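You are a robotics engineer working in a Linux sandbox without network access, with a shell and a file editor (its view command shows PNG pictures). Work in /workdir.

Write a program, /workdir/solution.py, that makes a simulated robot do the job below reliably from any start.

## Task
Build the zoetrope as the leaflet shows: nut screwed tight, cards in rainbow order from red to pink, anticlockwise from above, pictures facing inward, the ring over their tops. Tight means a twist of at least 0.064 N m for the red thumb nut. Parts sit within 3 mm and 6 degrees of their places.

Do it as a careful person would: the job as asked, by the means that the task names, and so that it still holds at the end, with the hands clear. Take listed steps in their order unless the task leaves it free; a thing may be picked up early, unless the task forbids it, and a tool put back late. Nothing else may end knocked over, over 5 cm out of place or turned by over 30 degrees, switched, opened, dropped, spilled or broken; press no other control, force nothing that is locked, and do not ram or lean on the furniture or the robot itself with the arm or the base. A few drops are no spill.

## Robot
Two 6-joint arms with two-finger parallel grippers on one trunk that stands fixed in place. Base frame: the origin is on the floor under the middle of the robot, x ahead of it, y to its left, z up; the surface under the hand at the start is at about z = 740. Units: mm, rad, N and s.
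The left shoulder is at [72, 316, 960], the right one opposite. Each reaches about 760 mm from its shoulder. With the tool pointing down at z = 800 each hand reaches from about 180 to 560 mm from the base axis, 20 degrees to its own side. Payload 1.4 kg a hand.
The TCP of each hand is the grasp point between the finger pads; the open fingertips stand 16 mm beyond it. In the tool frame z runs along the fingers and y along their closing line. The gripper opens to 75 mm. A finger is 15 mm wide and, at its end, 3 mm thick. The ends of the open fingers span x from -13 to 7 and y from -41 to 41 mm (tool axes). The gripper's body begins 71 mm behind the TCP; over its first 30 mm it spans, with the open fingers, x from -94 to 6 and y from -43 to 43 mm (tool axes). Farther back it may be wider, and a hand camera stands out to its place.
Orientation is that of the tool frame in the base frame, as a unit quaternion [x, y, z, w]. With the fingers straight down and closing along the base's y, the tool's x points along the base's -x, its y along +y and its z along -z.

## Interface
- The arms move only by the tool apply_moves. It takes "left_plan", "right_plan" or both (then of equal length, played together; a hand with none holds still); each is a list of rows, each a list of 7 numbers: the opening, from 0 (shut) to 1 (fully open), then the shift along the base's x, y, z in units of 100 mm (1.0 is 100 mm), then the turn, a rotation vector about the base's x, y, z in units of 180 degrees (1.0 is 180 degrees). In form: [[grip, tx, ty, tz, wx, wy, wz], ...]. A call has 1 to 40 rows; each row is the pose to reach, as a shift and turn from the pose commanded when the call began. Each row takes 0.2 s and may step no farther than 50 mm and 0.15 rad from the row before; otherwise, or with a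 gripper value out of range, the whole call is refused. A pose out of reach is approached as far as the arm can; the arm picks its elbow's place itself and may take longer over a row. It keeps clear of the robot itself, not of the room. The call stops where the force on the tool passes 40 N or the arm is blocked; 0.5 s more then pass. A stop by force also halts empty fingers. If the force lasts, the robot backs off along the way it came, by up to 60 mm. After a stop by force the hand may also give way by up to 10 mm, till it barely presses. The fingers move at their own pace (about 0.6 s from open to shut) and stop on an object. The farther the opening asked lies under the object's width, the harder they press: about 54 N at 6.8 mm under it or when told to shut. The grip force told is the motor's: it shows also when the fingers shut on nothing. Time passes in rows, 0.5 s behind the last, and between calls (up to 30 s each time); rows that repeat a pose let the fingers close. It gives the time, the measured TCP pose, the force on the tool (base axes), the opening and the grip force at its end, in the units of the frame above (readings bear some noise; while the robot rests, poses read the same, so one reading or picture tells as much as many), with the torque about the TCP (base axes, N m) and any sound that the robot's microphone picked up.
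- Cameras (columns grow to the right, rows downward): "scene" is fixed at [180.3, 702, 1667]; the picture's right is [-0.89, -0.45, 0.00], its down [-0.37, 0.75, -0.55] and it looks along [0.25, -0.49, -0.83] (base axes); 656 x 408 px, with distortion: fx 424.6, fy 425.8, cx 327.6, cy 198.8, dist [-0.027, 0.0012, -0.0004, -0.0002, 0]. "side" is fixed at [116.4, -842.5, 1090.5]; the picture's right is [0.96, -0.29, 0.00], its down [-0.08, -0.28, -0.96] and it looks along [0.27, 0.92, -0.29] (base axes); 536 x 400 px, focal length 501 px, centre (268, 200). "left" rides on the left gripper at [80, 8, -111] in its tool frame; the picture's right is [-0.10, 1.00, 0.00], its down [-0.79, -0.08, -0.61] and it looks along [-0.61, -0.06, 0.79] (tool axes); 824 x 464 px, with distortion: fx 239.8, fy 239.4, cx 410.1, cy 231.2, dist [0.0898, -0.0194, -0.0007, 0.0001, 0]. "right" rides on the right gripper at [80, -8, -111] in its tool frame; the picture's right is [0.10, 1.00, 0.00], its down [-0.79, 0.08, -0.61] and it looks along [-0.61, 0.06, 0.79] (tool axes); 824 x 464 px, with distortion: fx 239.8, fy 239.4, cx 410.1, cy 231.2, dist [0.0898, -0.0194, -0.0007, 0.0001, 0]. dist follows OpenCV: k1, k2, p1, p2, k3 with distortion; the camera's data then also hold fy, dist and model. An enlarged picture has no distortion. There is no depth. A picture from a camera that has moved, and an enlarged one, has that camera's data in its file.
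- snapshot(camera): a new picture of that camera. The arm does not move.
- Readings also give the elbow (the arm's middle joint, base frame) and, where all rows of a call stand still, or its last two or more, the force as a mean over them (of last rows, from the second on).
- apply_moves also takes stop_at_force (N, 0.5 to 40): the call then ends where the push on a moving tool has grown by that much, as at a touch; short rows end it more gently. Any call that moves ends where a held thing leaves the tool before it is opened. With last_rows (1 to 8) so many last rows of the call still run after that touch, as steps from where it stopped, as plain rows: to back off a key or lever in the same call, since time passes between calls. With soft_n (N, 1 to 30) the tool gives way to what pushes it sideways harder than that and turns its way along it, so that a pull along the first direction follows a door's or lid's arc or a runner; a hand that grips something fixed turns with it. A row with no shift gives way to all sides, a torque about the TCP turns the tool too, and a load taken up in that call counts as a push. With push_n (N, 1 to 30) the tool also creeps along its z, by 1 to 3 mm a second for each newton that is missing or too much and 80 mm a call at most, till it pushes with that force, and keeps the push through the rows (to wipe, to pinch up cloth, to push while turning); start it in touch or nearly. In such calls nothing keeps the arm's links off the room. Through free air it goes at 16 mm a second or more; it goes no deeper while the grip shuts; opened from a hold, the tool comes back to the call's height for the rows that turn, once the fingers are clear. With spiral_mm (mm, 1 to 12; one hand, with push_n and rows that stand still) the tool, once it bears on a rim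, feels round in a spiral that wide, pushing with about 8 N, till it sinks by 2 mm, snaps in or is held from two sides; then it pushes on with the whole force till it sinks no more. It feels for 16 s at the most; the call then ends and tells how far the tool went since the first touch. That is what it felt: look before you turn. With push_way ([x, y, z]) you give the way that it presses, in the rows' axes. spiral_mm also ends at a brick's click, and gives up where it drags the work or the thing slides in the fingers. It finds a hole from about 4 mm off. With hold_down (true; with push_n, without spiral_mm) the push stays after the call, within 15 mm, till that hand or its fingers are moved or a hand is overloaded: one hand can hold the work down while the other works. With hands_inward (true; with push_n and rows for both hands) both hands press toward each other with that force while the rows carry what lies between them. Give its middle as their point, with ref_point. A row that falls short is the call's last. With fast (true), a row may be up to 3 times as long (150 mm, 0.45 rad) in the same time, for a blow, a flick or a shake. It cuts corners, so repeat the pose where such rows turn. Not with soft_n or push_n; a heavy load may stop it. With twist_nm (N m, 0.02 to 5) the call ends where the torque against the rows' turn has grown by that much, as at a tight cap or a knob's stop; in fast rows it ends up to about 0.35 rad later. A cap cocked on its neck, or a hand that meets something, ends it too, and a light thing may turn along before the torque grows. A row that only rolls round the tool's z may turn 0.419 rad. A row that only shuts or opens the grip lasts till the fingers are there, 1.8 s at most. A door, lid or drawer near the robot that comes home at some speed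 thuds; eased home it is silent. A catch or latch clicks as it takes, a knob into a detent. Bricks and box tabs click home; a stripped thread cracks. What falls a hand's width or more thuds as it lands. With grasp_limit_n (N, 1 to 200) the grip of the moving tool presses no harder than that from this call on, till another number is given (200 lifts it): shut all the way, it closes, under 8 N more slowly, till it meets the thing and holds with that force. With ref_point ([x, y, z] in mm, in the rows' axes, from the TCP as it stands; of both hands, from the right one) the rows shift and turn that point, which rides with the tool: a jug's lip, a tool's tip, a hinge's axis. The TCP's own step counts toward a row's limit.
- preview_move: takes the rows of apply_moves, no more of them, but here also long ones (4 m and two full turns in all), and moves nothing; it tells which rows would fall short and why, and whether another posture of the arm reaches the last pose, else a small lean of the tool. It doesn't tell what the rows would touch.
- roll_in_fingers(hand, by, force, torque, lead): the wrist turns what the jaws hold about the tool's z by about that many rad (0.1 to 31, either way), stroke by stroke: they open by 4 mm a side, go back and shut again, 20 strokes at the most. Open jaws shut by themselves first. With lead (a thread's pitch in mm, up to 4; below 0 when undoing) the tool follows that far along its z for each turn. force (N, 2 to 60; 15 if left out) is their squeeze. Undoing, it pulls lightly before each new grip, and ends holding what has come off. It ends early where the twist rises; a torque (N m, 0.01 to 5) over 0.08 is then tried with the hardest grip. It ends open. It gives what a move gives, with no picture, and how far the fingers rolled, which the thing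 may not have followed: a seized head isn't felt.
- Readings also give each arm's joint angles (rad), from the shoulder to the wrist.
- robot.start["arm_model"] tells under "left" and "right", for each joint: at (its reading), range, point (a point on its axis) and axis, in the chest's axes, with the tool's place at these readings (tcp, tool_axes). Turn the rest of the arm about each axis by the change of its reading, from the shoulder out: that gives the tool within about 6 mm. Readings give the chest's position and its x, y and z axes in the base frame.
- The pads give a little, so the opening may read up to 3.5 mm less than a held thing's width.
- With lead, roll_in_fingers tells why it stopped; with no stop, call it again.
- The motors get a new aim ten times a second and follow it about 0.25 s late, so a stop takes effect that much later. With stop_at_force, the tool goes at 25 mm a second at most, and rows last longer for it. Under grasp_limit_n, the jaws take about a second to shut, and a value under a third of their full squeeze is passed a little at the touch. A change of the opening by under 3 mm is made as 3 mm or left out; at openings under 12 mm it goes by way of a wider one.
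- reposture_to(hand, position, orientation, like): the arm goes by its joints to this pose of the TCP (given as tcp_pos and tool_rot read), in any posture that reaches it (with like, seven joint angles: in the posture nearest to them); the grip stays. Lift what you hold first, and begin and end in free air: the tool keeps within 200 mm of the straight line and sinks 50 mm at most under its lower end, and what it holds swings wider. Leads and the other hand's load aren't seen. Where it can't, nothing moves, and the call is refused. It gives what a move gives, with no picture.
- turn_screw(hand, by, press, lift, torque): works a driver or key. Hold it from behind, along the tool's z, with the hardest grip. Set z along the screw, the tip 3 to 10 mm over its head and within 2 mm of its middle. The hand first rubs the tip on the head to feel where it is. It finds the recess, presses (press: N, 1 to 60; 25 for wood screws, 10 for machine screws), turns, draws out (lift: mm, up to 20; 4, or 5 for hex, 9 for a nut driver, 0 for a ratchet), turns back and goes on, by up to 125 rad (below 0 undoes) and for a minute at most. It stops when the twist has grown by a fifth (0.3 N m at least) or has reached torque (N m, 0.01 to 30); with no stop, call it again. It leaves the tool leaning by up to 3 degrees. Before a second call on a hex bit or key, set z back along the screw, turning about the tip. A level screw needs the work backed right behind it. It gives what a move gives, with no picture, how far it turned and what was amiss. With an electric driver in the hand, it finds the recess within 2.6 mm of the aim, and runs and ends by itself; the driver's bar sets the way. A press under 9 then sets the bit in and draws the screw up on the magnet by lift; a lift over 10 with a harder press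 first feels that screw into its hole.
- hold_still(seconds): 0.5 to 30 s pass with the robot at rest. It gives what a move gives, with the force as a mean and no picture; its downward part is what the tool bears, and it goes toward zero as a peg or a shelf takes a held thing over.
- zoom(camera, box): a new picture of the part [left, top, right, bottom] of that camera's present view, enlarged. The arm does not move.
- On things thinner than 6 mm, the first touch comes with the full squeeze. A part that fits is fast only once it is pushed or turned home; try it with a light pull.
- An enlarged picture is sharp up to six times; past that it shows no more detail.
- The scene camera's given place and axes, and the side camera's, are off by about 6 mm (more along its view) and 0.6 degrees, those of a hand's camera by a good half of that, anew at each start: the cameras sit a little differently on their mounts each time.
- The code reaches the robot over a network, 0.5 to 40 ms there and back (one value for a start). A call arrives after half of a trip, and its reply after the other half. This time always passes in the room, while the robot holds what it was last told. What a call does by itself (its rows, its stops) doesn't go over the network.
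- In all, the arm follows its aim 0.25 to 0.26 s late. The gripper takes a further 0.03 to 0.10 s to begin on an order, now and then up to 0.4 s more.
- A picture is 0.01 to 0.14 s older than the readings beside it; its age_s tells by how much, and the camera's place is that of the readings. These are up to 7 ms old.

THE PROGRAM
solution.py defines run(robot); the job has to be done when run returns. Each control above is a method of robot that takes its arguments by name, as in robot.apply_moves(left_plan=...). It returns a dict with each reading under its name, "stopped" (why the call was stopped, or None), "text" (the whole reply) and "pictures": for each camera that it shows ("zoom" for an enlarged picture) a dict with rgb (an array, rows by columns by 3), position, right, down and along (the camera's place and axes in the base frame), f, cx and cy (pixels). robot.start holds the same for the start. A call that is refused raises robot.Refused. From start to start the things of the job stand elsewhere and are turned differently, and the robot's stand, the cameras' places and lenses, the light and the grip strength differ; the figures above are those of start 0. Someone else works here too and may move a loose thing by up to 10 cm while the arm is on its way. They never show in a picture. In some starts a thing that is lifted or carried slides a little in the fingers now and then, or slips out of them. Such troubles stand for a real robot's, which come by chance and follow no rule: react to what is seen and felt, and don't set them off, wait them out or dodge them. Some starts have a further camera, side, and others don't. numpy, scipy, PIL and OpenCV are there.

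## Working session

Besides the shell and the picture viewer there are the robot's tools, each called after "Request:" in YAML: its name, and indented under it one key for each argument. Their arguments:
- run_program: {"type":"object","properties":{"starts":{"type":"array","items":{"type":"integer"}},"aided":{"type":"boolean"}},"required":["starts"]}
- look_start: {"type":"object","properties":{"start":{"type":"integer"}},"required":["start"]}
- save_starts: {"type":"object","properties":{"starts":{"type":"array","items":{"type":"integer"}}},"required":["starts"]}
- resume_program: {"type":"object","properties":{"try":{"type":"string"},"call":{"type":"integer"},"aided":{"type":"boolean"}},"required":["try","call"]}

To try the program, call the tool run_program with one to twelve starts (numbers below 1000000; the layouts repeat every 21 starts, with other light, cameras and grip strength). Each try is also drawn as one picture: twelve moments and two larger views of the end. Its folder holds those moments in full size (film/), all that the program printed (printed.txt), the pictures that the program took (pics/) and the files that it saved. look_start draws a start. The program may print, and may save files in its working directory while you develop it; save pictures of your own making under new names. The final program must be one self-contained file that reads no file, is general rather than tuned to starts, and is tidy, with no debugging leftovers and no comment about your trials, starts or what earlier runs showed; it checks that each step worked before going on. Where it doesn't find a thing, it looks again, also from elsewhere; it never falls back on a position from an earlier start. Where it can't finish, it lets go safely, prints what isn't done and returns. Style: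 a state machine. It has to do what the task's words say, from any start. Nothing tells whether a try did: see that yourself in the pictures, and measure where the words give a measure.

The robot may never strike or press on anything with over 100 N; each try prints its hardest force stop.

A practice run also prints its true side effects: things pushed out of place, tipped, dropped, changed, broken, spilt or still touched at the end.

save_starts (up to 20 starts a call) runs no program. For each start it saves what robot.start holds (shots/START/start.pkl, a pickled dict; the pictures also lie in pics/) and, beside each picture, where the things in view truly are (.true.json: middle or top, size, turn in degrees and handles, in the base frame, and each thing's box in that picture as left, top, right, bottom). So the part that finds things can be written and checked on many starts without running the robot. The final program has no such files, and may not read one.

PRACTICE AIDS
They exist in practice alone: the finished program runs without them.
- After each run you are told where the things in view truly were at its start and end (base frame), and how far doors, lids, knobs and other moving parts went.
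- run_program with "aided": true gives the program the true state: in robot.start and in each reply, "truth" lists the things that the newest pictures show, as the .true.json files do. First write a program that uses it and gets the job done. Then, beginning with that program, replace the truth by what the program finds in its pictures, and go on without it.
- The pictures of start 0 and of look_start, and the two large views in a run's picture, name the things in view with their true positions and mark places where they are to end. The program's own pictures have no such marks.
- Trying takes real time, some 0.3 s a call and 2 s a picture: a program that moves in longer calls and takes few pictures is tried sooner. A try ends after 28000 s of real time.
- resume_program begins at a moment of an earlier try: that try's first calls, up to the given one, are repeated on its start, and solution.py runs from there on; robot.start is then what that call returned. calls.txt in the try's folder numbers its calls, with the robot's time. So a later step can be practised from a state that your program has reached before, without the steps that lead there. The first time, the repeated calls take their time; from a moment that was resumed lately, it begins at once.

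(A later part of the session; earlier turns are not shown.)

```bash
cd /workdir && cat src/00_head.py src/10_arm.py
```

```text
"""Builds the zoetrope of the leaflet with two soft arms and their hand cameras.

The program surveys the table, calibrates both arms on what it sees, and then runs a
state machine through the leaflet's steps. Every pick and every fit is aimed by a
close look and checked afterwards. Units are mm, rad and N, in the base frame.
"""
import functools
import itertools
import math

import cv2
import numpy as np
from scipy.optimize import linear_sum_assignment
from scipy.spatial import ConvexHull

DEG = math.pi / 180
TABLE = 740.0
UP = np.array([0.0, 0.0, 1.0])


class Trouble(Exception):
    """A step did not work out."""


# ---------------------------------------------------------------- rigid motions

def turn(vector):
    """Rotation matrix of a rotation vector."""
    return cv2.Rodrigues(np.array(vector, float))[0]


def turn_vector(matrix):
    """Rotation vector of a rotation matrix."""
    axis = np.array([matrix[2, 1] - matrix[1, 2], matrix[0, 2] - matrix[2, 0],
                     matrix[1, 0] - matrix[0, 1]]) / 2
    sine, cosine = np.linalg.norm(axis), (np.trace(matrix) - 1) / 2
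    if sine < 1e-4 and cosine < 0:
        return cv2.Rodrigues(np.array(matrix))[0].ravel()
    return axis * (math.atan2(sine, cosine) / sine) if sine > 1e-12 else axis


def frame(position=(0, 0, 0), rotation=None):
    """4 x 4 pose from a position and a rotation matrix."""
    pose = np.eye(4)
    pose[:3, 3] = position
    if rotation is not None:
        pose[:3, :3] = rotation
    return pose


def upright(x, y, z=TABLE, yaw=0.0):
    return frame((x, y, z), turn((0, 0, yaw)))


def inverse(pose):
    return frame(-pose[:3, :3].T @ pose[:3, 3], pose[:3, :3].T)


def carry(pose, points):
    """Points given in a frame, as seen from outside it."""
    return np.asarray(points, float) @ pose[:3, :3].T + pose[:3, 3]


def shifted(pose, shift):
    return frame(shift) @ pose


def raised(pose, height):
    return shifted(pose, height * UP)


def nudge(step):
    """Pose of a small motion given as shift and rotation vector."""
    return frame(step[:3], turn(step[3:6]))


def into_frame(pose):
    """Matrix that turns a small motion of a frame into one of a frame at `pose` within it."""
    rotation, skew = pose[:3, :3].T, np.cross(np.eye(3), pose[:3, 3])
    return np.block([[rotation, -rotation @ skew], [np.zeros((3, 3)), rotation]])


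def difference(start, end):
    """Shift and rotation vector from one pose to another, in the outer axes."""
    return np.r_[end[:3, 3] - start[:3, 3], turn_vector(end[:3, :3] @ start[:3, :3].T)]


def blend(start, end, share):
    step = difference(start, end) * share
    return frame(start[:3, 3] + step[:3], turn(step[3:]) @ start[:3, :3])


def heading(vector):
    return math.atan2(vector[1], vector[0])


def wrap(angle, period=2 * math.pi):
    return (angle + period / 2) % period - period / 2


def apart(a, b):
    """Level distance between two points."""
    return math.hypot(a[0] - b[0], a[1] - b[1])


def lean(pose):
    """Angle between a frame's z and the vertical."""
    return math.acos(min(1.0, pose[2, 2]))


def tool_axes(facing, tilt=0.0, roll=0.0):
    """Fingers down with the camera looking along `facing`, tips tilted that way, then rolled."""
    return turn((0, 0, facing)) @ turn((0, -tilt, 0)) @ turn((0, 0, roll)) @ np.diag([-1.0, 1, -1])


# ---------------------------------------------------------------- the hand's shape

TIP = 16.0
PAD_X = -1.0
FULL_OPENING = 75.0


class Hull:
    """A convex solid that tells how far points are outside it."""

    def __init__(self, corners):
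        self.corners = np.array(corners, float)
        self.planes = np.unique(ConvexHull(self.corners).equations.round(4), axis=0)

    def distance(self, points):
        return (points @ self.planes[:, :-1].T + self.planes[:, -1]).max(-1)

    def hides(self, eye, points, margin):
        """Which points are behind the solid, grown by a margin, for an eye outside it."""
        start, end = (p @ self.planes[:, :-1].T + self.planes[:, -1] - margin for p in (eye, points))
        crossing = start / (start - end + 1e-9)
        enters = np.where(start > 0, np.where(end < 0, crossing, 1), 0).max(-1)
        return enters < np.where((start <= 0) & (end > 0), crossing, 1).min(-1)


def box_corners(*spans):
    return np.array(list(itertools.product(*spans)), float)


def finger_corners(opening):
    """Corner sets of the tips and roots of both fingers, in the tool frame."""
    sections = [(TIP, -7.1, 2.9), (-11.2, -30.0, 7.8), (-58.0, -70.0, 28.0)]
    levels = [box_corners((back, 5.5), (opening / 2, opening / 2 + thick), (z,))
              for z, back, thick in sections]
    return [np.vstack(levels[i:i + 2]) * (1, side, 1) for side in (-1, 1) for i in (0, 1)]


def body_corners(opening):
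    wide = max(45.0, opening / 2 + 30)
    return box_corners((-94, 7), (-wide, wide), (-101, -57))


@functools.lru_cache(maxsize=None)
def hand_solids(opening):
    """The hand as convex solids: fingers, body, wrist, camera and its bar."""
    rest = [box_corners((-90, 0), (-45, 45), (-260, -100)),
            box_corners((62, 108), (-24, 24), (-140, -96)),
            box_corners((0, 70), (-14, 14), (-130, -108))]
    return [Hull(c) for c in finger_corners(opening) + [body_corners(opening)] + rest]


# ---------------------------------------------------------------- one arm

JOINTS = [0, 1, 3, 4, 5, 6]
LEAST_ELBOW = 0.5
# Spread of the calibration terms: joint zeros, mount shift and turn, sag, camera turn, tool shift.
FAULT_SPREAD = np.r_[[2 * DEG] * 6, [8.0] * 3, [1 * DEG] * 3, [0.5 * DEG] * 3,
                     [0.35 * DEG] * 3, [1.0] * 3]
USUAL_SAG = np.array([0.2, 0.6, 0.5]) * DEG
JOINT_STIFFNESS = np.array([80, 80, 80, 10, 10, 10]) * 1000.0


def quaternion_matrix(quaternion):
    x, y, z, w = np.array(quaternion, float) / np.linalg.norm(quaternion)
    skew = np.array([[0, -z, y], [z, 0, -x], [-y, x, 0]])
    return np.eye(3) + 2 * w * skew + 2 * skew @ skew


def nearest_rotation(matrix):
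    u, _, vt = np.linalg.svd(np.array(matrix, float))
    return u @ vt


class Arm:
    """Kinematics, calibration, motion and camera of one arm.

    `chain` gives poses as the robot reads them, `tool` where the fingers truly are.
    """

    def __init__(self, robot, name):
        self.robot, self.name = robot, name
        model, chest = robot.start["arm_model"][name], np.array(robot.start["chest position"])
        self.zero = np.array(model["at"])[JOINTS]
        self.limits = np.array(model["range"])[JOINTS] + (0.03, -0.03)
        self.limits[2, 0] = LEAST_ELBOW
        self.pivots = np.array(model["point"])[JOINTS] + chest
        self.axes = np.array(model["axis"])[JOINTS]
        self.axes /= np.linalg.norm(self.axes, axis=1)[:, None]
        self.home = frame(model["tcp"] + chest, nearest_rotation(model["tool_axes"]).T)
        self.base = self.pivots[0]
        self.side = math.copysign(1, self.base[1])
        self.faults = np.zeros(len(FAULT_SPREAD))
        self.read(robot.start)
        self.aim, self.grip = self.joints.copy(), self.opening
        self.lens = Picture(robot.start["pictures"][name])
        self.mount = inverse(self.chain(self.joints)[0]) @ self.lens.read_pose
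        self.camera_shift = np.zeros(3)
        self.load, self.hold, self.way_out, self.parked = None, None, None, False
        self.table_tone = np.array([0.1, 0.24, 4.9])

    # -- kinematics

    def chain(self, joints):
        """Tool pose, joint axes and joint points of the ideal arm."""
        pose, axes, pivots = np.eye(4), [], []
        for axis, pivot, angle in zip(self.axes, self.pivots, joints - self.zero):
            axes.append(pose[:3, :3] @ axis)
            pivots.append(carry(pose, pivot))
            rotation = turn(axis * angle)
            pose = pose @ frame(pivot - rotation @ pivot, rotation)
        return pose @ self.home, np.array(axes), np.array(pivots)

    def tool(self, joints, faults=None):
        """True tool pose at these joint readings."""
        faults = self.faults if faults is None else faults
        pivots = self.chain(joints)[2]
        outward = pivots[1, :2] - self.base[:2]
        levers = (pivots[5, :2] - pivots[1:4, :2]) @ outward / np.linalg.norm(outward)
        bent = joints + faults[:6] + np.r_[0, (USUAL_SAG + faults[12:15]) * levers / 400, 0, 0]
        mounting = frame(self.base) @ nudge(faults[6:12]) @ frame(-self.base)
        return mounting @ self.chain(bent)[0] @ frame(faults[18:21])

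    def camera_in_tool(self, faults=None):
        faults = self.faults if faults is None else faults
        return frame(TIP * UP, turn(faults[15:18])) @ shifted(self.mount, self.camera_shift - TIP * UP)

    def solve(self, pose, seed=None, as_read=False):
        """Joint readings that bring the tool to a pose, or None where it is out of reach."""
        joints = self.first_guess(pose) if seed is None else seed.copy()
        weights = np.array([1, 1, 1, 200, 200, 200.0])
        low, high = (-np.inf, np.inf) if as_read else self.limits.T
        last = np.inf
        for count in range(30):
            ideal, axes, pivots = self.chain(joints)
            error = difference(ideal if as_read else self.tool(joints), pose) * weights
            size = np.linalg.norm(error)
            if size < 0.02:
                return joints
            if count > 5 and size > 0.9 * last:
                break
            last = size
            jacobian = np.vstack([np.cross(axes, ideal[:3, 3] - pivots).T, axes.T]) * weights[:, None]
            step = np.linalg.solve(jacobian.T @ jacobian + 9 * np.eye(6), jacobian.T @ error)
            joints = np.clip(joints + step * min(1, 0.5 / np.abs(step).max()), low, high)
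        return joints if as_read else None

    def first_guess(self, pose):
        wrist = carry(pose, (-44, 0, -200))
        joints = np.array([heading(wrist - self.base) * self.axes[0, 2], 0.6, 1.3, 1.0, math.pi / 2, 0])
        ideal, axes, _ = self.chain(joints)
        rest = ideal[:3, :3].T @ pose[:3, :3]
        roll = math.atan2(rest[1, 0] - rest[0, 1], rest[0, 0] + rest[1, 1])
        joints[5] = np.clip(roll * np.sign(axes[5] @ ideal[:3, 2]), -2, 2)
        return joints

    def bearing(self, point):
        return heading(np.asarray(point)[:2] - self.base[:2])

    def distance(self, point):
        return apart(point, self.base)

    def polar(self, bearing, radius, z, tilt=0.0, roll=0.0, swivel=0.0):
        """A tool pose given round the arm's base; `swivel` turns the tilted tool about the vertical."""
        position = (self.base[0] + radius * math.cos(bearing), self.base[1] + radius * math.sin(bearing), z)
        return frame(position, tool_axes(bearing + swivel, tilt, roll))

    # -- readings

    def read(self, reply):
        name = self.name
        pose = frame(reply[name + "_tcp_pos"], quaternion_matrix(reply[name + "_tool_rot"]))
        self.joints = self.solve(pose, np.array(reply[name + "_joint angles"])[JOINTS], as_read=True)
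        self.opening = reply[name + "_opening"]

    @property
    def pose(self):
        return self.tool(self.joints)

    @property
    def aimed(self):
        return self.tool(self.aim)

    # -- motion

    def play(self, path, grip=None, **options):
        """Runs through joint readings, one a row. Tells whether a twist that was asked for stopped it."""
        self.grip = self.grip if grip is None else grip
        for first in range(0, len(path), 40):
            part, origin = path[first:first + 40], self.chain(self.aim)[0]
            steps = [difference(origin, self.chain(joints)[0]) for joints in part]
            rows = [[min(1.0, self.grip / FULL_OPENING), *(s[:3] / 100), *(s[3:] / math.pi)] for s in steps]
            try:
                reply = self.robot.apply_moves(**{self.name + "_plan": np.array(rows).tolist()}, **options)
            except self.robot.Refused as refusal:
                raise Trouble(f"a move of the {self.name} arm was refused: {refusal}") from None
            self.read(reply)
            self.aim = (self.joints if reply["stopped"] else part[-1]).copy()
            if reply["stopped"] and "twist_nm" in options:
                return True
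            if reply["stopped"]:
                raise Trouble(f"the {self.name} arm was stopped: {reply['stopped']}")
        return False

    def paced(self, start, along, count):
        """At least `count` rows along a path from share 0 to 1, eased at both ends."""
        count = max(1, math.ceil(count))
        while True:
            times = np.arange(1, count + 1) / count
            path = [along(t - 0.3 * math.sin(2 * math.pi * t) / (2 * math.pi)) for t in times]
            poses = [self.chain(joints)[0] for joints in [start] + path]
            steps = np.array([difference(a, b) for a, b in zip(poses, poses[1:])])
            if np.linalg.norm(steps[:, :3], axis=1).max() < 48 and np.linalg.norm(steps[:, 3:], axis=1).max() < 0.145:
                return path
            if count > 200:
                raise Trouble(f"the {self.name} arm has no smooth way")
            count = math.ceil(count * 1.2)

    def following(self, poses, seed=None):
        """Joint readings for tool poses that lie close to each other."""
        path = [self.aim if seed is None else seed]
        for pose in poses:
            path.append(self.solve(pose, path[-1]))
            if path[-1] is None:
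                raise Trouble(f"the {self.name} arm cannot reach along its way")
        return path[1:]

    def line(self, goal, pace):
        """Rows of a straight move from the aimed pose; `pace` is in mm a row."""
        start, step = self.aimed, difference(self.aimed, goal)
        count = 1.3 * max(np.linalg.norm(step[:3]) / pace, np.linalg.norm(step[3:]) / min(0.12, pace / 100))
        return self.paced(self.aim, lambda share: self.following([blend(start, goal, share)])[0], count)

    def move(self, goal, pace=12.0, grip=None):
        self.play(self.line(goal, pace), grip)

    def move_by(self, shift, pace=8.0, grip=None):
        self.move(shifted(self.aimed, shift), pace, grip)

    def steer(self, goal, pace=8.0):
        """Moves so that the tool itself, which trails its aim, comes to a pose."""
        step, aimed = difference(self.pose, goal), self.aimed
        self.move(frame(aimed[:3, 3] + step[:3], turn(step[3:]) @ aimed[:3, :3]), pace)

    def settle(self, goal, within=0.8):
        for _ in range(3):
            step = difference(self.pose, goal)
            if np.linalg.norm(step[:3]) < within and np.linalg.norm(step[3:]) < within * DEG:
                return
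            self.steer(goal)

    def swivel(self, axis, in_tool, start, end, pace, grip=None, **options):
        """Turns about the z of a frame, which lies at `in_tool` in the tool; `pace` is in rad a row."""
        angles = np.linspace(start, end, math.ceil(abs(end - start) / pace) + 1)
        poses = [axis @ upright(0, 0, 0, angle) @ inverse(in_tool) for angle in angles]
        approach = self.line(poses[0], 8.0)
        return self.play(approach + self.following(poses[1:], approach[-1]), grip, **options)

    def pressing(self, joints, force):
        """The aim at which the soft joints, held at these readings, press the fingertips on with a force."""
        pose, axes, pivots = self.chain(joints)
        return joints + np.cross(axes, carry(pose, TIP * UP) - pivots) @ force / JOINT_STIFFNESS

    @property
    def held_up(self):
        """How far the tool stands above its aim."""
        return self.pose[2, 3] - self.aimed[2, 3]

    def drawn_in(self, pose, seed=None):
        """Joint readings for a pose, drawn toward the base as far as the reach demands."""
        inward = np.r_[self.base[:2] - pose[:2, 3], 0] / self.distance(pose[:3, 3])
        for pull in range(0, 260, 15):
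            joints = self.solve(shifted(pose, pull * inward), seed)
            if joints is not None:
                return joints
        return self.aim if seed is None else seed

    def above(self, joints, height):
        pose = self.tool(joints)
        return self.drawn_in(raised(pose, height - pose[2, 3]), joints) if height > pose[2, 3] else joints

    def through(self, stations, pace=38.0):
        """Rows from the aimed joint readings by way of others."""
        path = [self.aim]
        for station in stations:
            start = path[-1]
            step = difference(self.chain(start)[0], self.chain(station)[0])
            count = 1.3 * max(np.linalg.norm(step[:3]) / pace, np.linalg.norm(step[3:]) / 0.14)
            if count > 0.01:
                path += self.paced(start, lambda share: start + share * (station - start), count + 1)
        return path[1:]

    def set_grip(self, opening, **options):
        self.play([self.aim], opening, **options)

    # -- camera

    def snapshot(self):
        return self.placed(self.robot.snapshot(camera=self.name)["pictures"][self.name])

    def close_up(self, points):
        """An enlarged picture that holds these points."""
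        seen = carry(inverse(self.pose @ self.camera_in_tool()), points)
        pixels = self.lens.pixels(seen)
        size = np.array([self.lens.width, self.lens.height], float)
        half = size / 2 * np.clip((np.ptp(pixels, axis=0) / size).max(), 1 / 6, 0.8)
        middle = np.clip((pixels.min(0) + pixels.max(0)) / 2, half, size - half)
        box = [int(v) for v in np.r_[middle - half, middle + half].round()]
        return self.placed(self.robot.zoom(camera=self.name, box=box)["pictures"]["zoom"])

    def placed(self, data):
        picture = Picture(data)
        picture.arm, picture.opening = self, self.opening
        picture.joints = self.solve(picture.read_pose @ inverse(self.mount), self.joints, as_read=True)
        picture.locate()
        return picture
```

```bash
cd /workdir && cat src/20_picture.py src/25_shapes.py
```

```text
# ---------------------------------------------------------------- pictures and edges

# Ways in which the colour changes when an outline is crossed outward. Weights that sum
# to zero act on logarithms, so shadows and colour casts do not show in them.
LIGHTER = np.array([1, 1, 1]) / 3
WARMER = np.array([1.0, 0, -1])
LESS_RED = np.array([-1.0, 1, 0])
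WIDEST_VIEW = 1.8


class Picture:
    """A picture from a hand camera, with its lens and its pose."""

    def __init__(self, data):
        self.image = cv2.GaussianBlur(data["rgb"].astype(np.float32), (0, 0), 0.7)
        self.height, self.width = self.image.shape[:2]
        self.read_pose = frame(data["position"], nearest_rotation([data[k] for k in ("right", "down", "along")]).T)
        self.focal = np.array([data["f"], data.get("fy", data["f"])])
        self.centre = np.array([data["cx"], data["cy"]]) - 0.5
        self.distortion = data.get("dist", [0] * 5)

    def locate(self):
        """Works out the true pose and what the hand hides, by the arm's present calibration."""
        in_tool = self.arm.camera_in_tool()
        self.tool = self.arm.tool(self.joints)
        self.pose = self.tool @ in_tool
        self.blind, self.screens = [], []
        for corners in finger_corners(self.opening) + [body_corners(self.opening)]:
            seen = carry(inverse(in_tool), corners)
            self.blind.append(Hull(seen[:, :2] / seen[:, 2:]))

    def screened_by(self, things, subject=None):
        """Leaves out from now on what these things hide. The subject's main body hides nothing."""
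        self.screens = [(solid, inverse(thing.pose) @ self.pose) for thing in things
                        for solid in thing.kind.solids[thing.kind.bodies if thing is subject else 0:]]
        return self

    def pixels(self, seen):
        """Pixel positions of points in the camera's frame."""
        depth = np.maximum(seen[..., 2], 1.0)
        x, y = seen[..., 0] / depth, seen[..., 1] / depth
        k1, k2, p1, p2, k3 = self.distortion
        r2 = x * x + y * y
        capped = np.minimum(r2, WIDEST_VIEW ** 2)
        gain = 1 + capped * (k1 + capped * (k2 + capped * k3))
        bent = [x * gain + 2 * p1 * x * y + p2 * (r2 + 2 * x * x), y * gain + p1 * (r2 + 2 * y * y) + 2 * p2 * x * y]
        return np.stack(bent, -1) * self.focal + self.centre

    def pixel_of(self, point):
        return self.pixels(carry(inverse(self.pose), point))

    def on_table(self, pixel, z=TABLE + 8):
        """The point at a height that shows at a pixel."""
        slopes = np.zeros(2)
        for _ in range(20):
            slopes += (pixel - self.pixels(np.r_[slopes, 1] * 100)) / self.focal * 0.8
        ray = self.pose[:3, :3] @ np.r_[slopes, 1]
        return self.pose[:3, 3] + ray * (z - self.pose[2, 3]) / min(ray[2], -0.05)

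    def shows(self, seen, margin=0.015):
        """Which points in the camera's frame are in the picture and not behind the hand."""
        slopes = seen[..., :2] / np.maximum(seen[..., 2:], 1.0)
        pixels = self.pixels(seen)
        shown = (seen[..., 2] > 20) & (np.linalg.norm(slopes, axis=-1) < WIDEST_VIEW)
        shown &= ((pixels > 3) & (pixels < (self.width - 4, self.height - 4))).all(-1)
        for hull in self.blind if margin is not None else []:
            shown &= hull.distance(slopes) > margin
        for solid, camera in self.screens:
            shown &= ~solid.hides(camera[:3, 3], carry(camera, seen), 1.2)
        return shown

    def sample(self, pixels):
        grid = pixels.reshape(len(pixels), -1, 2).astype(np.float32)
        colours = cv2.remap(self.image, grid, None, cv2.INTER_LINEAR, borderMode=cv2.BORDER_REPLICATE)
        return colours.reshape(*pixels.shape[:-1], 3)

    def colours(self, points):
        """Logarithmic colours at points of the room, and which of them are in view."""
        seen = carry(inverse(self.pose), points)
        return np.log(self.sample(self.pixels(seen)) + 6), self.shows(seen)

    def edge_offsets(self, pixels, normals, change, reach):
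        """Distance to the best edge along each normal, and that edge's strength."""
        places = np.arange(-reach - 1.5, reach + 1.51, 0.5)
        across = pixels[:, None] + places[None, :, None] * normals[:, None]
        along = (normals[:, ::-1] * (1, -1))[:, None]
        profile = sum(self.sample(across + k * along) for k in (-1, 0, 1)) / 3
        if abs(change.sum()) < 1e-6:
            signal = np.log(profile + 10) @ change
        else:
            signal = profile @ change
            signal /= np.abs(signal).max(1, keepdims=True) + 10
        slope, places = (signal[:, 3:] - signal[:, :-3]) / 1.5, (places[3:] + places[:-3]) / 2
        before, peak, after = slope[:, :-2], slope[:, 1:-1], slope[:, 2:]
        strength = np.where((peak >= before) & (peak >= after), peak, 0)
        offsets = places[1:-1] + 0.25 * (before - after) / np.minimum(before - 2 * peak + after, -1e-9)
        best = np.arange(len(pixels)), np.argmax(strength * np.exp(-0.5 * (places[1:-1] / (1.2 * reach)) ** 2), 1)
        return offsets[best], strength[best]


class Outline:
    """Points on an edge of a thing, their tangents, a point on the inner side, and the colour change."""

    def __init__(self, points, tangents, inner, change):
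        self.points, self.change = np.array(points, float), change
        self.tangents = np.broadcast_to(np.array(tangents, float), self.points.shape)
        self.inner = np.broadcast_to(np.array(inner, float), self.points.shape)

    def only(self, keep):
        return Outline(self.points[keep], self.tangents[keep], self.inner[keep], self.change)


def joined(outlines):
    parts = [np.vstack([getattr(o, key) for o in outlines]) for key in ("points", "tangents", "inner")]
    return Outline(*parts, outlines[0].change)


def segment(start, end, count, inner, change, margin=0.1):
    start, end = np.array(start, float), np.array(end, float)
    shares = np.linspace(margin, 1 - margin, count)[:, None] if count > 1 else np.array([[0.5]])
    return Outline(start + shares * (end - start), (end - start) / np.linalg.norm(end - start), inner, change)


def ring_points(radius, z, count, phase=0.0):
    angles = phase + (np.arange(count) + 0.5) * 2 * math.pi / count
    return np.c_[radius * np.cos(angles), radius * np.sin(angles), np.broadcast_to(z, count)]


def circle(radius, z, count, change):
    points = ring_points(radius, z, count)
    return Outline(points, np.cross(UP, points) / radius, (0, 0, z), change)


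def turned(profile, eye, count, change):
    """Contour of a turned shape. Its profile runs up the outside, as corners (radius, z)."""
    profile, parts = np.array(profile, float), []
    spokes = ring_points(1, 0, count, heading(eye))
    runs = np.diff(profile, axis=0)
    normals = [run[1] * spokes - run[0] * UP for run in runs / np.linalg.norm(runs, axis=1)[:, None]]
    for (radius, z), before, after in zip(profile[1:], normals, normals[1:]):
        points = radius * spokes + z * UP
        on_contour = ((eye - points) * before).sum(1) * ((eye - points) * after).sum(1) < 0
        parts.append(Outline(points, np.cross(UP, spokes), points - before - after, change).only(on_contour))
    return joined(parts)


def box_contour(size, eye, counts, change, odd_face=None):
    """Contour of a box that stands on the origin, leaving out a face of another colour."""
    half = np.array(size) / 2
    middle, parts = half * UP, []
    faces = {(axis, side): side * half[axis] * np.eye(3)[axis] for axis in range(3) for side in (-1, 1)}
    shown = [(axis, side) for axis, side in faces
             if side * (eye - middle)[axis] > half[axis] and (axis, side) != odd_face]
    for face, other in itertools.product(shown, faces):
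        if other not in shown and other[0] != face[0]:
            axis = 3 - face[0] - other[0]
            point, run = middle + faces[face] + faces[other], faces[axis, 1]
            parts.append(segment(point - run, point + run, counts[axis], middle + faces[face], change,
                                 0.05 if half[axis] > 5 else 0.35))
    return joined(parts)


class Sighting:
    """Points of one thing, and the lines in one picture on which they were seen."""

    def __init__(self, picture, points, targets, normals, expected=0):
        self.picture, self.expected = picture, expected
        self.points, self.targets, self.normals = points, targets, normals

    @classmethod
    def of_edges(cls, picture, in_camera, outlines, reach, margin=0.015):
        found, expected = [(np.zeros((0, 3)), np.zeros((0, 2)), np.zeros((0, 2)))], 0
        for outline in outlines(inverse(in_camera)[:3, 3]):
            outline = outline.only(picture.shows(carry(in_camera, outline.points), margin))
            if not len(outline.points):
                continue
            expected += len(outline.points)
            pixels, ahead, inner = (picture.pixels(carry(in_camera, p)) for p in (
                outline.points, outline.points + 0.2 * outline.tangents, outline.inner))
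            normals = (ahead - pixels)[:, ::-1] * (1, -1)
            normals /= np.linalg.norm(normals, axis=1)[:, None] + 1e-9
            normals *= np.sign(((pixels - inner) * normals).sum(1))[:, None]
            offsets, strength = picture.edge_offsets(pixels, normals, outline.change, reach)
            keep = strength > 0.018
            found.append((outline.points[keep], (pixels + offsets[:, None] * normals)[keep], normals[keep]))
        return cls(picture, *(np.vstack(part) for part in zip(*found)), expected)

    @classmethod
    def of_middle(cls, picture, pixel):
        return cls(picture, np.array([8 * UP] * 2), np.array([pixel] * 2), np.eye(2))

    def misses(self, in_camera, shift=0.0):
        return ((self.picture.pixels(carry(in_camera, self.points) + shift) - self.targets) * self.normals).sum(1)

    def normal_equations(self, in_camera, tolerance):
        """Robust least squares for a small motion of the thing in its own frame."""
        misses = self.misses(in_camera)
        slopes = np.stack([self.misses(in_camera, 0.05 * in_camera[:3, k]) - misses for k in range(3)], 1) / 0.05
        jacobian = np.c_[slopes, np.cross(self.points, slopes)]
        weights = 1 / (1 + (misses / tolerance) ** 2) ** 2 / (1 + len(misses) / 30) / max(0.4, tolerance / 2) ** 2
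        return jacobian.T @ (jacobian * weights[:, None]), jacobian.T @ (misses * weights)

    def hits(self, in_camera, within):
        return int((np.abs(self.misses(in_camera)) < within).sum())


class Fit:
    """Pose of a thing by its edges, from a guess that is good to `spread` along the thing's axes.

    The edges are first sought within `reach` mm. `share` is the part of them that was met.
    """

    def __init__(self, picture, guess, outlines, spread, reach, margin=0.015, camera=None, pivot=(0, 0, 0)):
        in_camera = inverse(picture.pose if camera is None else camera) @ guess
        middle = np.vstack([outline.points for outline in outlines(inverse(in_camera)[:3, 3])]).mean(0)
        scale = picture.focal[0] / np.linalg.norm(carry(in_camera, middle))
        scaled = into_frame(frame(pivot)) / np.array(spread, float)[:, None]
        prior, step = scaled.T @ scaled, np.zeros(6)
        for pixels in np.geomspace(max(3.0, reach * scale), 2.5, 5):
            sighting = Sighting.of_edges(picture, in_camera @ nudge(step), outlines, pixels, margin)
            for tolerance in (pixels, pixels / 2, pixels / 3):
                matrix, vector = sighting.normal_equations(in_camera @ nudge(step), tolerance)
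                step = step - np.linalg.solve(matrix + prior, vector + prior @ step)
        self.pose, self.step = guess @ nudge(step), step
        self.share = sighting.hits(in_camera @ nudge(step), max(1.2, 0.3 * scale)) / max(8, sighting.expected)


def finger_outlines(opening):
    """Contour of both fingers as their own camera sees them."""
    parts = []
    for side in (-1, 1):
        def at(x, thick, z):
            return x, side * (opening / 2 + thick), z
        runs = [(at(5.44, 0.6, TIP), at(5.44, 2.2, TIP), 3), (at(5.44, 2.78, TIP), at(5.37, 7.67, -11.2), 10),
                (at(5.37, 7.67, -11.2), at(5.45, 21.73, -45), 8), (at(4.5, 0, TIP), at(-6, 0, 15.9), 5),
                (at(-7.05, 0, 15.87), at(-30.3, 0.52, -12), 10)]
        parts += [segment(a, b, count, at(0, 2, -5), LIGHTER) for a, b, count in runs]
    return lambda eye: [joined(parts)]


# ---------------------------------------------------------------- the parts' shapes
# Each part's frame has its origin under its middle and z up. A card's picture faces its y.

SLOT_APOTHEM, SLOT_LENGTH, SLOT_WIDTH, SLOT_DEPTH, DISC_TOP = 67.1, 46.6, 3.2, 15.0, 17.9
RACK_SIZE, RACK_SLOTS, RACK_FLOOR = (270.0, 50.0, 18.0), (-99.0, -33.0, 33.0, 99.0), 5.0
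CARD_SIZE = (46.0, 2.75, 85.0)
SPINDLE_TIP = 115.0


def stand_outlines(eye):
    return [turned([(0, 0), (60.8, 0), (62, 1.2), (62, 12.4), (60.8, 13.6), (14, 28)], eye, 48, -WARMER)]


def turntable_outlines(eye):
    return [turned([(0, 0), (76, 0), (77, 1), (77, 16.8), (75.9, 17.9), (0, 17.9)], eye, 48, WARMER)]


def slot_pose(index):
    """A slot's mouth in the turntable's frame, turned as its card is to stand."""
    return upright(0, 0, DISC_TOP, index * math.pi / 4) @ upright(SLOT_APOTHEM, 0, 0, math.pi / 2)


def slot_outlines(indices):
    corners = np.array([(-1, -1, 0), (1, -1, 0), (1, 1, 0), (-1, 1, 0)]) * (SLOT_LENGTH / 2, SLOT_WIDTH / 2, 0)
    outline = joined([segment(*carry(slot_pose(index), corners[[i, i - 1]]), (2, 8)[i % 2], slot_pose(index)[:3, 3],
                              LIGHTER, (0.35, 0.04)[i % 2]) for index in indices for i in range(4)])
    return lambda eye: [outline]


def ring_outlines(eye):
    return [turned([(68, 0), (79, 0), (79.5, 0.5), (79.5, 15), (78.5, 16), (59.5, 16), (58.6, 15.1), (58.6, 0),
                    (68, 0)], eye, 48, LIGHTER)]


def collar_outlines(eye):
    return [turned([(0, 0), (10.1, 0), (10.75, 0.65), (10.75, 11.35), (10.1, 12), (0, 12)], eye, 24, -WARMER)]


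def nut_outlines(eye):
    return [turned([(0, 4.7), (13.35, 4.7), (13.35, 12.9), (12.65, 14), (0, 14)], eye, 64, LESS_RED)]


def rack_outlines(eye):
    return [box_contour(RACK_SIZE, eye, (16, 4, 2), -WARMER)]


def card_outlines(change):
    return lambda eye: [box_contour(CARD_SIZE, eye, (10, 3, 16), change, (1, 1))]


def drum(*profile):
    """A convex turned shape, given its corners as (radius, z)."""
    return Hull(np.vstack([ring_points(1.02 * radius, z, 16) for radius, z in profile]))


def block(length, width, height):
    return Hull(box_corners((-length / 2, length / 2), (-width / 2, width / 2), (0, height)))


def hoop(inner, outer, height):
    """A ring as convex pieces."""
    rims = [ring_points(radius, z, 12) for radius in (inner, 1.03 * outer) for z in (0, height)]
    return [Hull([rim[i - k] for rim in rims for k in (0, 1)]) for i in range(12)]


def lathe(*profile):
    """Points on a turned shape, given its corners as (radius, z)."""
    points = []
    for start, end in zip(profile, profile[1:]):
        for radius, z in np.linspace(start, end, 2 + int(math.dist(start, end) / 8)):
            points.append(ring_points(radius, z, max(6, int(radius))))
    return np.vstack(points)


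def slab(length, width, height):
    """Points on the top and the sides of a box that stands on the origin."""
    spans = [np.linspace(low, high, 2 + int((high - low) / 8))
             for low, high in ((-length / 2, length / 2), (-width / 2, width / 2), (0, height))]
    points = box_corners(*spans)
    return points[(np.abs(points) >= np.array([length / 2, width / 2, height]) - 0.01).any(1)]


class Kind:
    """How a kind of thing looks and how it is held.

    The first `bodies` of its solids carry its outlines. The fingers close on `width`,
    with their tips at the height `floor`.
    """

    def __init__(self, material, radii, outlines, surface, solids, width=0.0, floor=0.0, bodies=1):
        self.material, (self.inner, self.outer) = material, radii
        self.outlines, self.surface, self.solids, self.bodies = outlines, surface, solids, bodies
        self.width, self.floor = width, floor
        self.height = surface[:, 2].max()
        self.corners = np.vstack([solid.corners for solid in solids])


KINDS = {
    "stand": Kind("wood", (0, 62), stand_outlines,
                  lathe((62, 0), (62, 13), (14, 28), (14, 40), (4, 40), (4, SPINDLE_TIP)),
                  [drum((62, 0), (62, 13), (14, 28)), drum((14, 28), (14, 40)), drum((4, 40), (4, SPINDLE_TIP))],
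                  8, 75),
    "turntable": Kind("white", (0, 77), turntable_outlines, lathe((77, 0), (77, 18), (16, 18), (16, 40), (4, 40)),
                      [drum((77, 0), (77, 18)), drum((16, 18), (16, 40))], 32, 22),
    "ring": Kind("black", (58, 80), ring_outlines, lathe((58, 0), (58, 16), (80, 16), (80, 0)),
                 hoop(58, 80, 16), 21, 3, bodies=12),
    "collar": Kind("brass", (3, 11), collar_outlines, lathe((11, 0), (11, 12), (4, 12)),
                   [drum((11, 0), (11, 12))], 22, 3),
    "nut": Kind("red", (0, 14), nut_outlines, lathe((9, 0), (14, 4), (14, 14), (3, 14)),
                [drum((9, 0), (14, 4), (14, 14))], 28, 4),
    "rack": Kind("wood", (0, 137), rack_outlines, slab(*RACK_SIZE), [block(*RACK_SIZE)]),
    "card": Kind(None, (0, 23), None, slab(*CARD_SIZE), [block(*CARD_SIZE)], 3, 65),
}


class Thing:
    """A thing and its pose. The things of one `group` stand on each other and move as one."""

    def __init__(self, name, pose):
        self.name, self.kind, self.pose = name, KINDS[name], pose
        self.label, self.colour, self.group = name, None, [self]

    @property
    def place(self):
        return self.pose[:3, 3]

    @property
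    def surface(self):
        return carry(self.pose, self.kind.surface)

    def move_to(self, pose):
        motion = pose @ inverse(self.pose)
        for member in self.group:
            member.pose = motion @ member.pose

    def leave(self):
        self.group.remove(self)
        self.group = [self]

    def join(self, other, pose):
        """Comes to stand on another thing, at a pose in that one's frame."""
        self.leave()
        self.pose, self.group = other.pose @ pose, other.group
        self.group.append(self)
```

```bash
cd /workdir && cat src/30_chart.py src/40_calibration.py
```

```text
# ---------------------------------------------------------------- finding things by colour

CELL = 3.0
GRID = np.stack(np.broadcast_arrays(np.arange(240, 830, CELL)[:, None], np.arange(-560, 800, CELL), TABLE + 8), -1)
# From logarithms of red, green and blue to a tone: red over green, green over blue, brightness.
TO_TONE = np.array([[1, -1, 0], [0, 1, -1], [1 / 3, 1 / 3, 1 / 3]]).T
# Tones of the materials against the table's: lower and upper bounds.
MATERIALS = {
    "table": ((-0.05, -0.09, -0.8), (0.06, 0.09, 0.5)),
    "wood": ((0.14, 0.10, -0.8), (0.42, 0.48, 0.6)),
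    "brass": ((0.04, 0.42, -1.6), (0.42, 2.5, 0.6)),
    "red": ((0.55, -0.6, -1.6), (2.5, 0.2, 0.5)),
    "white": ((-0.2, -0.36, -0.6), (-0.05, -0.13, 0.9)),
    "black": ((-0.25, -0.55, -3.0), (0.02, -0.12, -0.65)),
}


def table_tone(tones, start):
    """The commonest tone near a first guess."""
    centre = np.array(start[:2])
    for width in (0.15, 0.1, 0.06, 0.04, 0.03):
        weights = np.exp(-0.5 * ((tones[:, :2] - centre) ** 2).sum(1) / width ** 2) + 1e-12
        centre = weights @ tones[:, :2] / weights.sum()
    return np.r_[centre, np.percentile(tones[weights >= 0.5 * weights.max(), 2], 60)]


def is_made_of(material, tones):
    low, high = MATERIALS[material]
    return ((tones > low) & (tones < high)).all(-1)


def annulus(inner, outer):
    span = np.arange(-math.ceil(outer / CELL), math.ceil(outer / CELL) + 1) * CELL
    radii = np.hypot(span[:, None], span)
    return ((radii >= inner) & (radii <= outer)).astype(np.float32)


def peaks(score, least, spacing):
    """Places and heights of the highest separate peaks."""
    score, found = score.copy(), []
    while score.max() > least and len(found) < 6:
        place = GRID[np.unravel_index(score.argmax(), score.shape)]
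        distances = np.linalg.norm(GRID - place, axis=-1)
        top = (distances < spacing / 2) & (score > 0.92 * score.max())
        found.append((GRID[top].mean(0), float(score.max())))
        score[distances < spacing] = 0
    return found


class Chart:
    """A picture laid flat on the table, sorted by material."""

    def __init__(self, picture, height=0.0):
        colours, self.shown = picture.colours(GRID + height * UP)
        self.tones = colours @ TO_TONE
        middle = self.shown & (GRID[..., 0] > 320) & (GRID[..., 0] < 640)
        rays = picture.pose[:3, 3] - GRID
        self.steepness = (rays[..., 2] / np.linalg.norm(rays, axis=-1)) ** 4
        if middle.sum() > 300:
            picture.arm.table_tone = table_tone(self.tones[middle][::3], picture.arm.table_tone)
        self.tones -= picture.arm.table_tone

    def share(self, material, kernel):
        """The material's share under a kernel, and how much of the kernel is in view."""
        kernel = kernel / kernel.sum()
        matter = (is_made_of(material, self.tones) & self.shown).astype(np.float32)
        total, seen = (cv2.filter2D(m, -1, kernel, borderType=cv2.BORDER_CONSTANT)
                       for m in (matter, self.shown.astype(np.float32)))
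        return total / np.maximum(seen, 0.05), seen

    def find(self, kind, least):
        """Where a round thing lies on the bare table."""
        material, inner, outer = kind.material, kind.inner, kind.outer
        inside, seen = self.share(material, annulus(inner, outer))
        around, around_seen = self.share("table", annulus(outer + 12, outer + 24))
        beyond = self.share(material, annulus(outer + 2, outer + 14))[0]
        score = (inside - beyond) * np.clip(around / 0.6, 0, 1) ** 2
        score *= np.clip(seen / 0.7, 0, 1) * np.clip(around_seen / 0.5, 0, 1)
        return peaks(score, least, max(24.0, 1.5 * outer))


# ---------------------------------------------------------------- telling the cards apart

# The cards in rainbow order, with their tones against white.
RAINBOW = {"red": (1.1, 0.13), "orange": (0.64, 1.07), "yellow": (0.21, 1.3), "green": (-0.59, 0.68),
           "teal": (-0.87, 0.0), "blue": (-0.3, -0.55), "purple": (0.5, -0.75), "pink": (0.5, -0.2)}
WHITE = np.array([-0.1, -0.22])
FACE = box_corners(np.arange(-15, 16, 3), (0,), np.arange(21, 80, 2))


def read_face(card, pictures, things):
    """A card's tone, and a number that is above zero if its picture faces its y."""
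    readings, weights = [np.zeros(3)], [1e-9]
    for picture in pictures:
        colours, shown = picture.screened_by(things, card).colours(carry(card.pose, FACE))
        if shown.mean() > 0.9:
            eye = carry(inverse(card.pose), picture.pose[:3, 3]) - FACE.mean(0)
            tones = (colours[shown] @ TO_TONE - picture.arm.table_tone)[:, :2] - WHITE
            strength = np.linalg.norm(tones, axis=1)
            pictured = np.median(strength) < 0.55 * np.percentile(strength, 96)
            side = np.sign(eye[1]) * (1 if pictured else -1)
            readings.append(np.r_[tones[strength >= np.percentile(strength, 93)].mean(0), side])
            weights.append((1e5 * abs(eye[1]) / np.linalg.norm(eye) ** 3) ** 3)
    reading = np.average(readings, 0, weights)
    return reading[:2], reading[2]


def name_cards(cards, pictures, things):
    """Gives each card its colour and turns its frame to its picture."""
    tones, sides = zip(*(read_face(card, pictures, things) for card in cards))
    misses = np.linalg.norm(np.array(tones)[:, None] - np.array(list(RAINBOW.values())), axis=-1)
    for index, choice in zip(*linear_sum_assignment(misses ** 2)):
        card, colour = cards[index], list(RAINBOW)[choice]
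        if misses[index, choice] > 0.6 * np.linalg.norm(RAINBOW[colour]) or abs(sides[index]) < 0.3:
            raise Trouble(f"the {colour} card is not clearly seen")
        card.colour, card.label = colour, colour + " card"
        card.pose = card.pose @ upright(0, 0, 0, 0 if sides[index] > 0 else math.pi)


def card_change(colour):
    """How the colour changes from a card to the pale things behind it."""
    change = np.linalg.solve(TO_TONE.T, np.r_[np.array([0.1, 0.15]) - RAINBOW[colour], 0])
    return 1.2 * change / np.linalg.norm(change)
# ---------------------------------------------------------------- calibration

# How far a single view may stray from the calibrated arm.
VIEW_SPREAD = np.r_[[0.7] * 3, [0.15 * DEG] * 3]
ROUND_PARTS = {"stand": 1, "turntable": 1, "ring": 1, "nut": 1, "collar": 2}


class Adjustment:
    """Fits both arms' faults and the things' places on the table to many pictures at once."""

    def __init__(self, arms, pictures):
        self.arms, self.pictures = arms, pictures
        self.strays = np.zeros((len(pictures), 6))
        self.slopes = [self.fault_slopes(picture) for picture in pictures]

    @staticmethod
    def camera(picture, faults=None):
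        return picture.arm.tool(picture.joints, faults) @ picture.arm.camera_in_tool(faults)

    def fault_slopes(self, picture):
        back, size = inverse(self.camera(picture)), FAULT_SPREAD * 0.01
        moved = [back @ self.camera(picture, picture.arm.faults + change) for change in np.diag(size)]
        return np.array([difference(np.eye(4), pose) for pose in moved]).T / size

    def relocate(self):
        for picture, stray in zip(self.pictures, self.strays):
            picture.locate()
            picture.pose = picture.pose @ nudge(stray)

    def improve(self, things, sightings, tolerance):
        """One step of robust least squares on sightings given as (picture, thing, sighting)."""
        count = len(FAULT_SPREAD)
        spread = np.r_[np.tile(FAULT_SPREAD, 2), np.tile(VIEW_SPREAD, len(self.pictures)),
                       np.ravel([(100, 100, 0.1 if thing.name == "rack" else 1e-4) for thing in things])]
        state = np.r_[self.arms[0].faults, self.arms[1].faults, self.strays.ravel(), np.zeros(3 * len(things))]
        matrix, vector = np.diag(1 / spread ** 2), state / spread ** 2
        first_thing = 2 * count + self.strays.size
        for view, index, sighting in sightings:
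            picture = self.pictures[view]
            in_camera = inverse(picture.pose) @ things[index].pose
            a, b = sighting.normal_equations(in_camera, tolerance)
            by_camera = -into_frame(in_camera)
            slopes = np.c_[by_camera @ self.slopes[view], by_camera, np.eye(6)[:, [0, 1, 5]]]
            terms = np.r_[self.arms.index(picture.arm) * count + np.arange(count),
                          2 * count + 6 * view + np.arange(6), first_thing + 3 * index + np.arange(3)]
            matrix[np.ix_(terms, terms)] += slopes.T @ a @ slopes
            vector[terms] += slopes.T @ b
        state = state - np.linalg.solve(matrix, vector)
        self.arms[0].faults, self.arms[1].faults = state[:count], state[count:2 * count]
        self.strays = state[2 * count:first_thing].reshape(-1, 6)
        for thing, (x, y, yaw) in zip(things, state[first_thing:].reshape(-1, 3)):
            thing.pose = thing.pose @ upright(x, y, 0, yaw)
        self.relocate()

    def fit_edges(self, things, reaches):
        """Tells, for each thing, how many of its edge points were met."""
        for reach in reaches:
            sightings = []
            for (view, picture), (index, thing) in itertools.product(enumerate(self.pictures), enumerate(things)):
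                sighting = Sighting.of_edges(picture, inverse(picture.pose) @ thing.pose, thing.kind.outlines, reach)
                if len(sighting.points) >= max(6, 0.4 * sighting.expected):
                    sightings.append((view, index, sighting))
            for tolerance in (reach / 1.5, reach / 3):
                self.improve(things, sightings, tolerance)
        hits = np.zeros(len(things))
        for view, index, sighting in sightings:
            hits[index] += sighting.hits(inverse(self.pictures[view].pose) @ things[index].pose, 1.0)
        return hits


def clusters(spots, radius):
    """Middles and weights of the groups among (place, score) pairs, the best first."""
    spots, groups = list(spots), []
    while spots:
        places, weights = np.array([p for p, _ in spots]), np.array([s for _, s in spots]) ** 3
        near = np.linalg.norm(places[:, None] - places, axis=-1) < radius
        members = near[np.argmax(near @ weights)]
        groups.append((np.average(places[members], 0, weights[members]), weights[members].sum()))
        spots = [spot for spot, taken in zip(spots, members) if not taken]
    return groups


def find_racks(charts, stand):
    """The long wooden bars."""
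    weights = [chart.shown * chart.steepness for chart in charts]
    votes = [is_made_of("wood", chart.tones) * 1.0 - is_made_of("table", chart.tones) for chart in charts]
    evidence = (sum(w * v for w, v in zip(weights, votes)) / (sum(weights) + 0.05)).astype(np.float32)
    evidence[np.linalg.norm(GRID - stand.place, axis=-1) < 75] = -1
    span = np.arange(-54, 55) * CELL
    angles, scores = np.arange(0, 180, 3) * DEG, []
    for angle in angles:
        along = np.abs(span[:, None] * math.cos(angle) + span * math.sin(angle))
        across = np.abs(span * math.cos(angle) - span[:, None] * math.sin(angle))
        inside, rim = (along < 135) & (across < 25), (along < 155) & (across < 40)
        kernel = (inside * 2.0 - rim) / inside.sum()
        scores.append(cv2.filter2D(evidence, -1, kernel.astype(np.float32), borderType=cv2.BORDER_CONSTANT))
    best, turned = np.max(scores, 0), np.argmax(scores, 0)
    racks = []
    while len(racks) < 2 and best.max() > 0.5:
        index = np.unravel_index(best.argmax(), best.shape)
        racks.append(Thing("rack", upright(*GRID[index][:2], TABLE, angles[turned[index]])))
        local = np.abs(carry(inverse(racks[-1].pose), GRID))
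        best[(local[..., 0] < 220) & (local[..., 1] < 50)] = 0
    return racks


def calibrate(arms, pictures):
    """Calibrates both arms on the things that the pictures show, and returns those things."""
    adjustment = Adjustment(arms, pictures)
    charts = [Chart(picture) for picture in pictures]
    things, sightings = [], []
    for name in ("stand", "turntable", "ring", "nut"):
        spots = [(view, *spot) for view, chart in enumerate(charts) for spot in chart.find(KINDS[name], 0.4)[:1]]
        for middle, _ in clusters([spot[1:] for spot in spots], 90)[:1]:
            sightings += [(view, len(things), Sighting.of_middle(pictures[view], pictures[view].pixel_of(place)))
                          for view, place, _ in spots if apart(place, middle) < 130]
            things.append(Thing(name, upright(*middle[:2])))
    for tolerance in (40, 25, 15, 10, 7, 5, 4):
        adjustment.improve(things, sightings, tolerance)
    adjustment.fit_edges(things, (14, 9, 6))
    charts, things = [Chart(picture) for picture in pictures], []
    for name, count in ROUND_PARTS.items():
        spots = [spot for chart in charts for spot in chart.find(KINDS[name], 0.55)]
        things += [Thing(name, upright(*middle[:2])) for middle, _ in clusters(spots, 20)[:count]]
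    if things and things[0].name == "stand":
        things += find_racks(charts, things[0])
    hits = adjustment.fit_edges(things, (8, 5, 3, 2))
    return [thing for thing, count in zip(things, hits) if count >= 12]


def calibrate_fingers(arm, picture):
    """Finds where the camera sits against the fingers."""
    fit = Fit(picture, np.eye(4), finger_outlines(picture.opening), [3.0] * 3 + [1e-4] * 3, 6, None,
              arm.camera_in_tool())
    if fit.share > 0.4:
        arm.camera_shift = arm.camera_shift - fit.pose[:3, 3]
    return fit.share > 0.4
```

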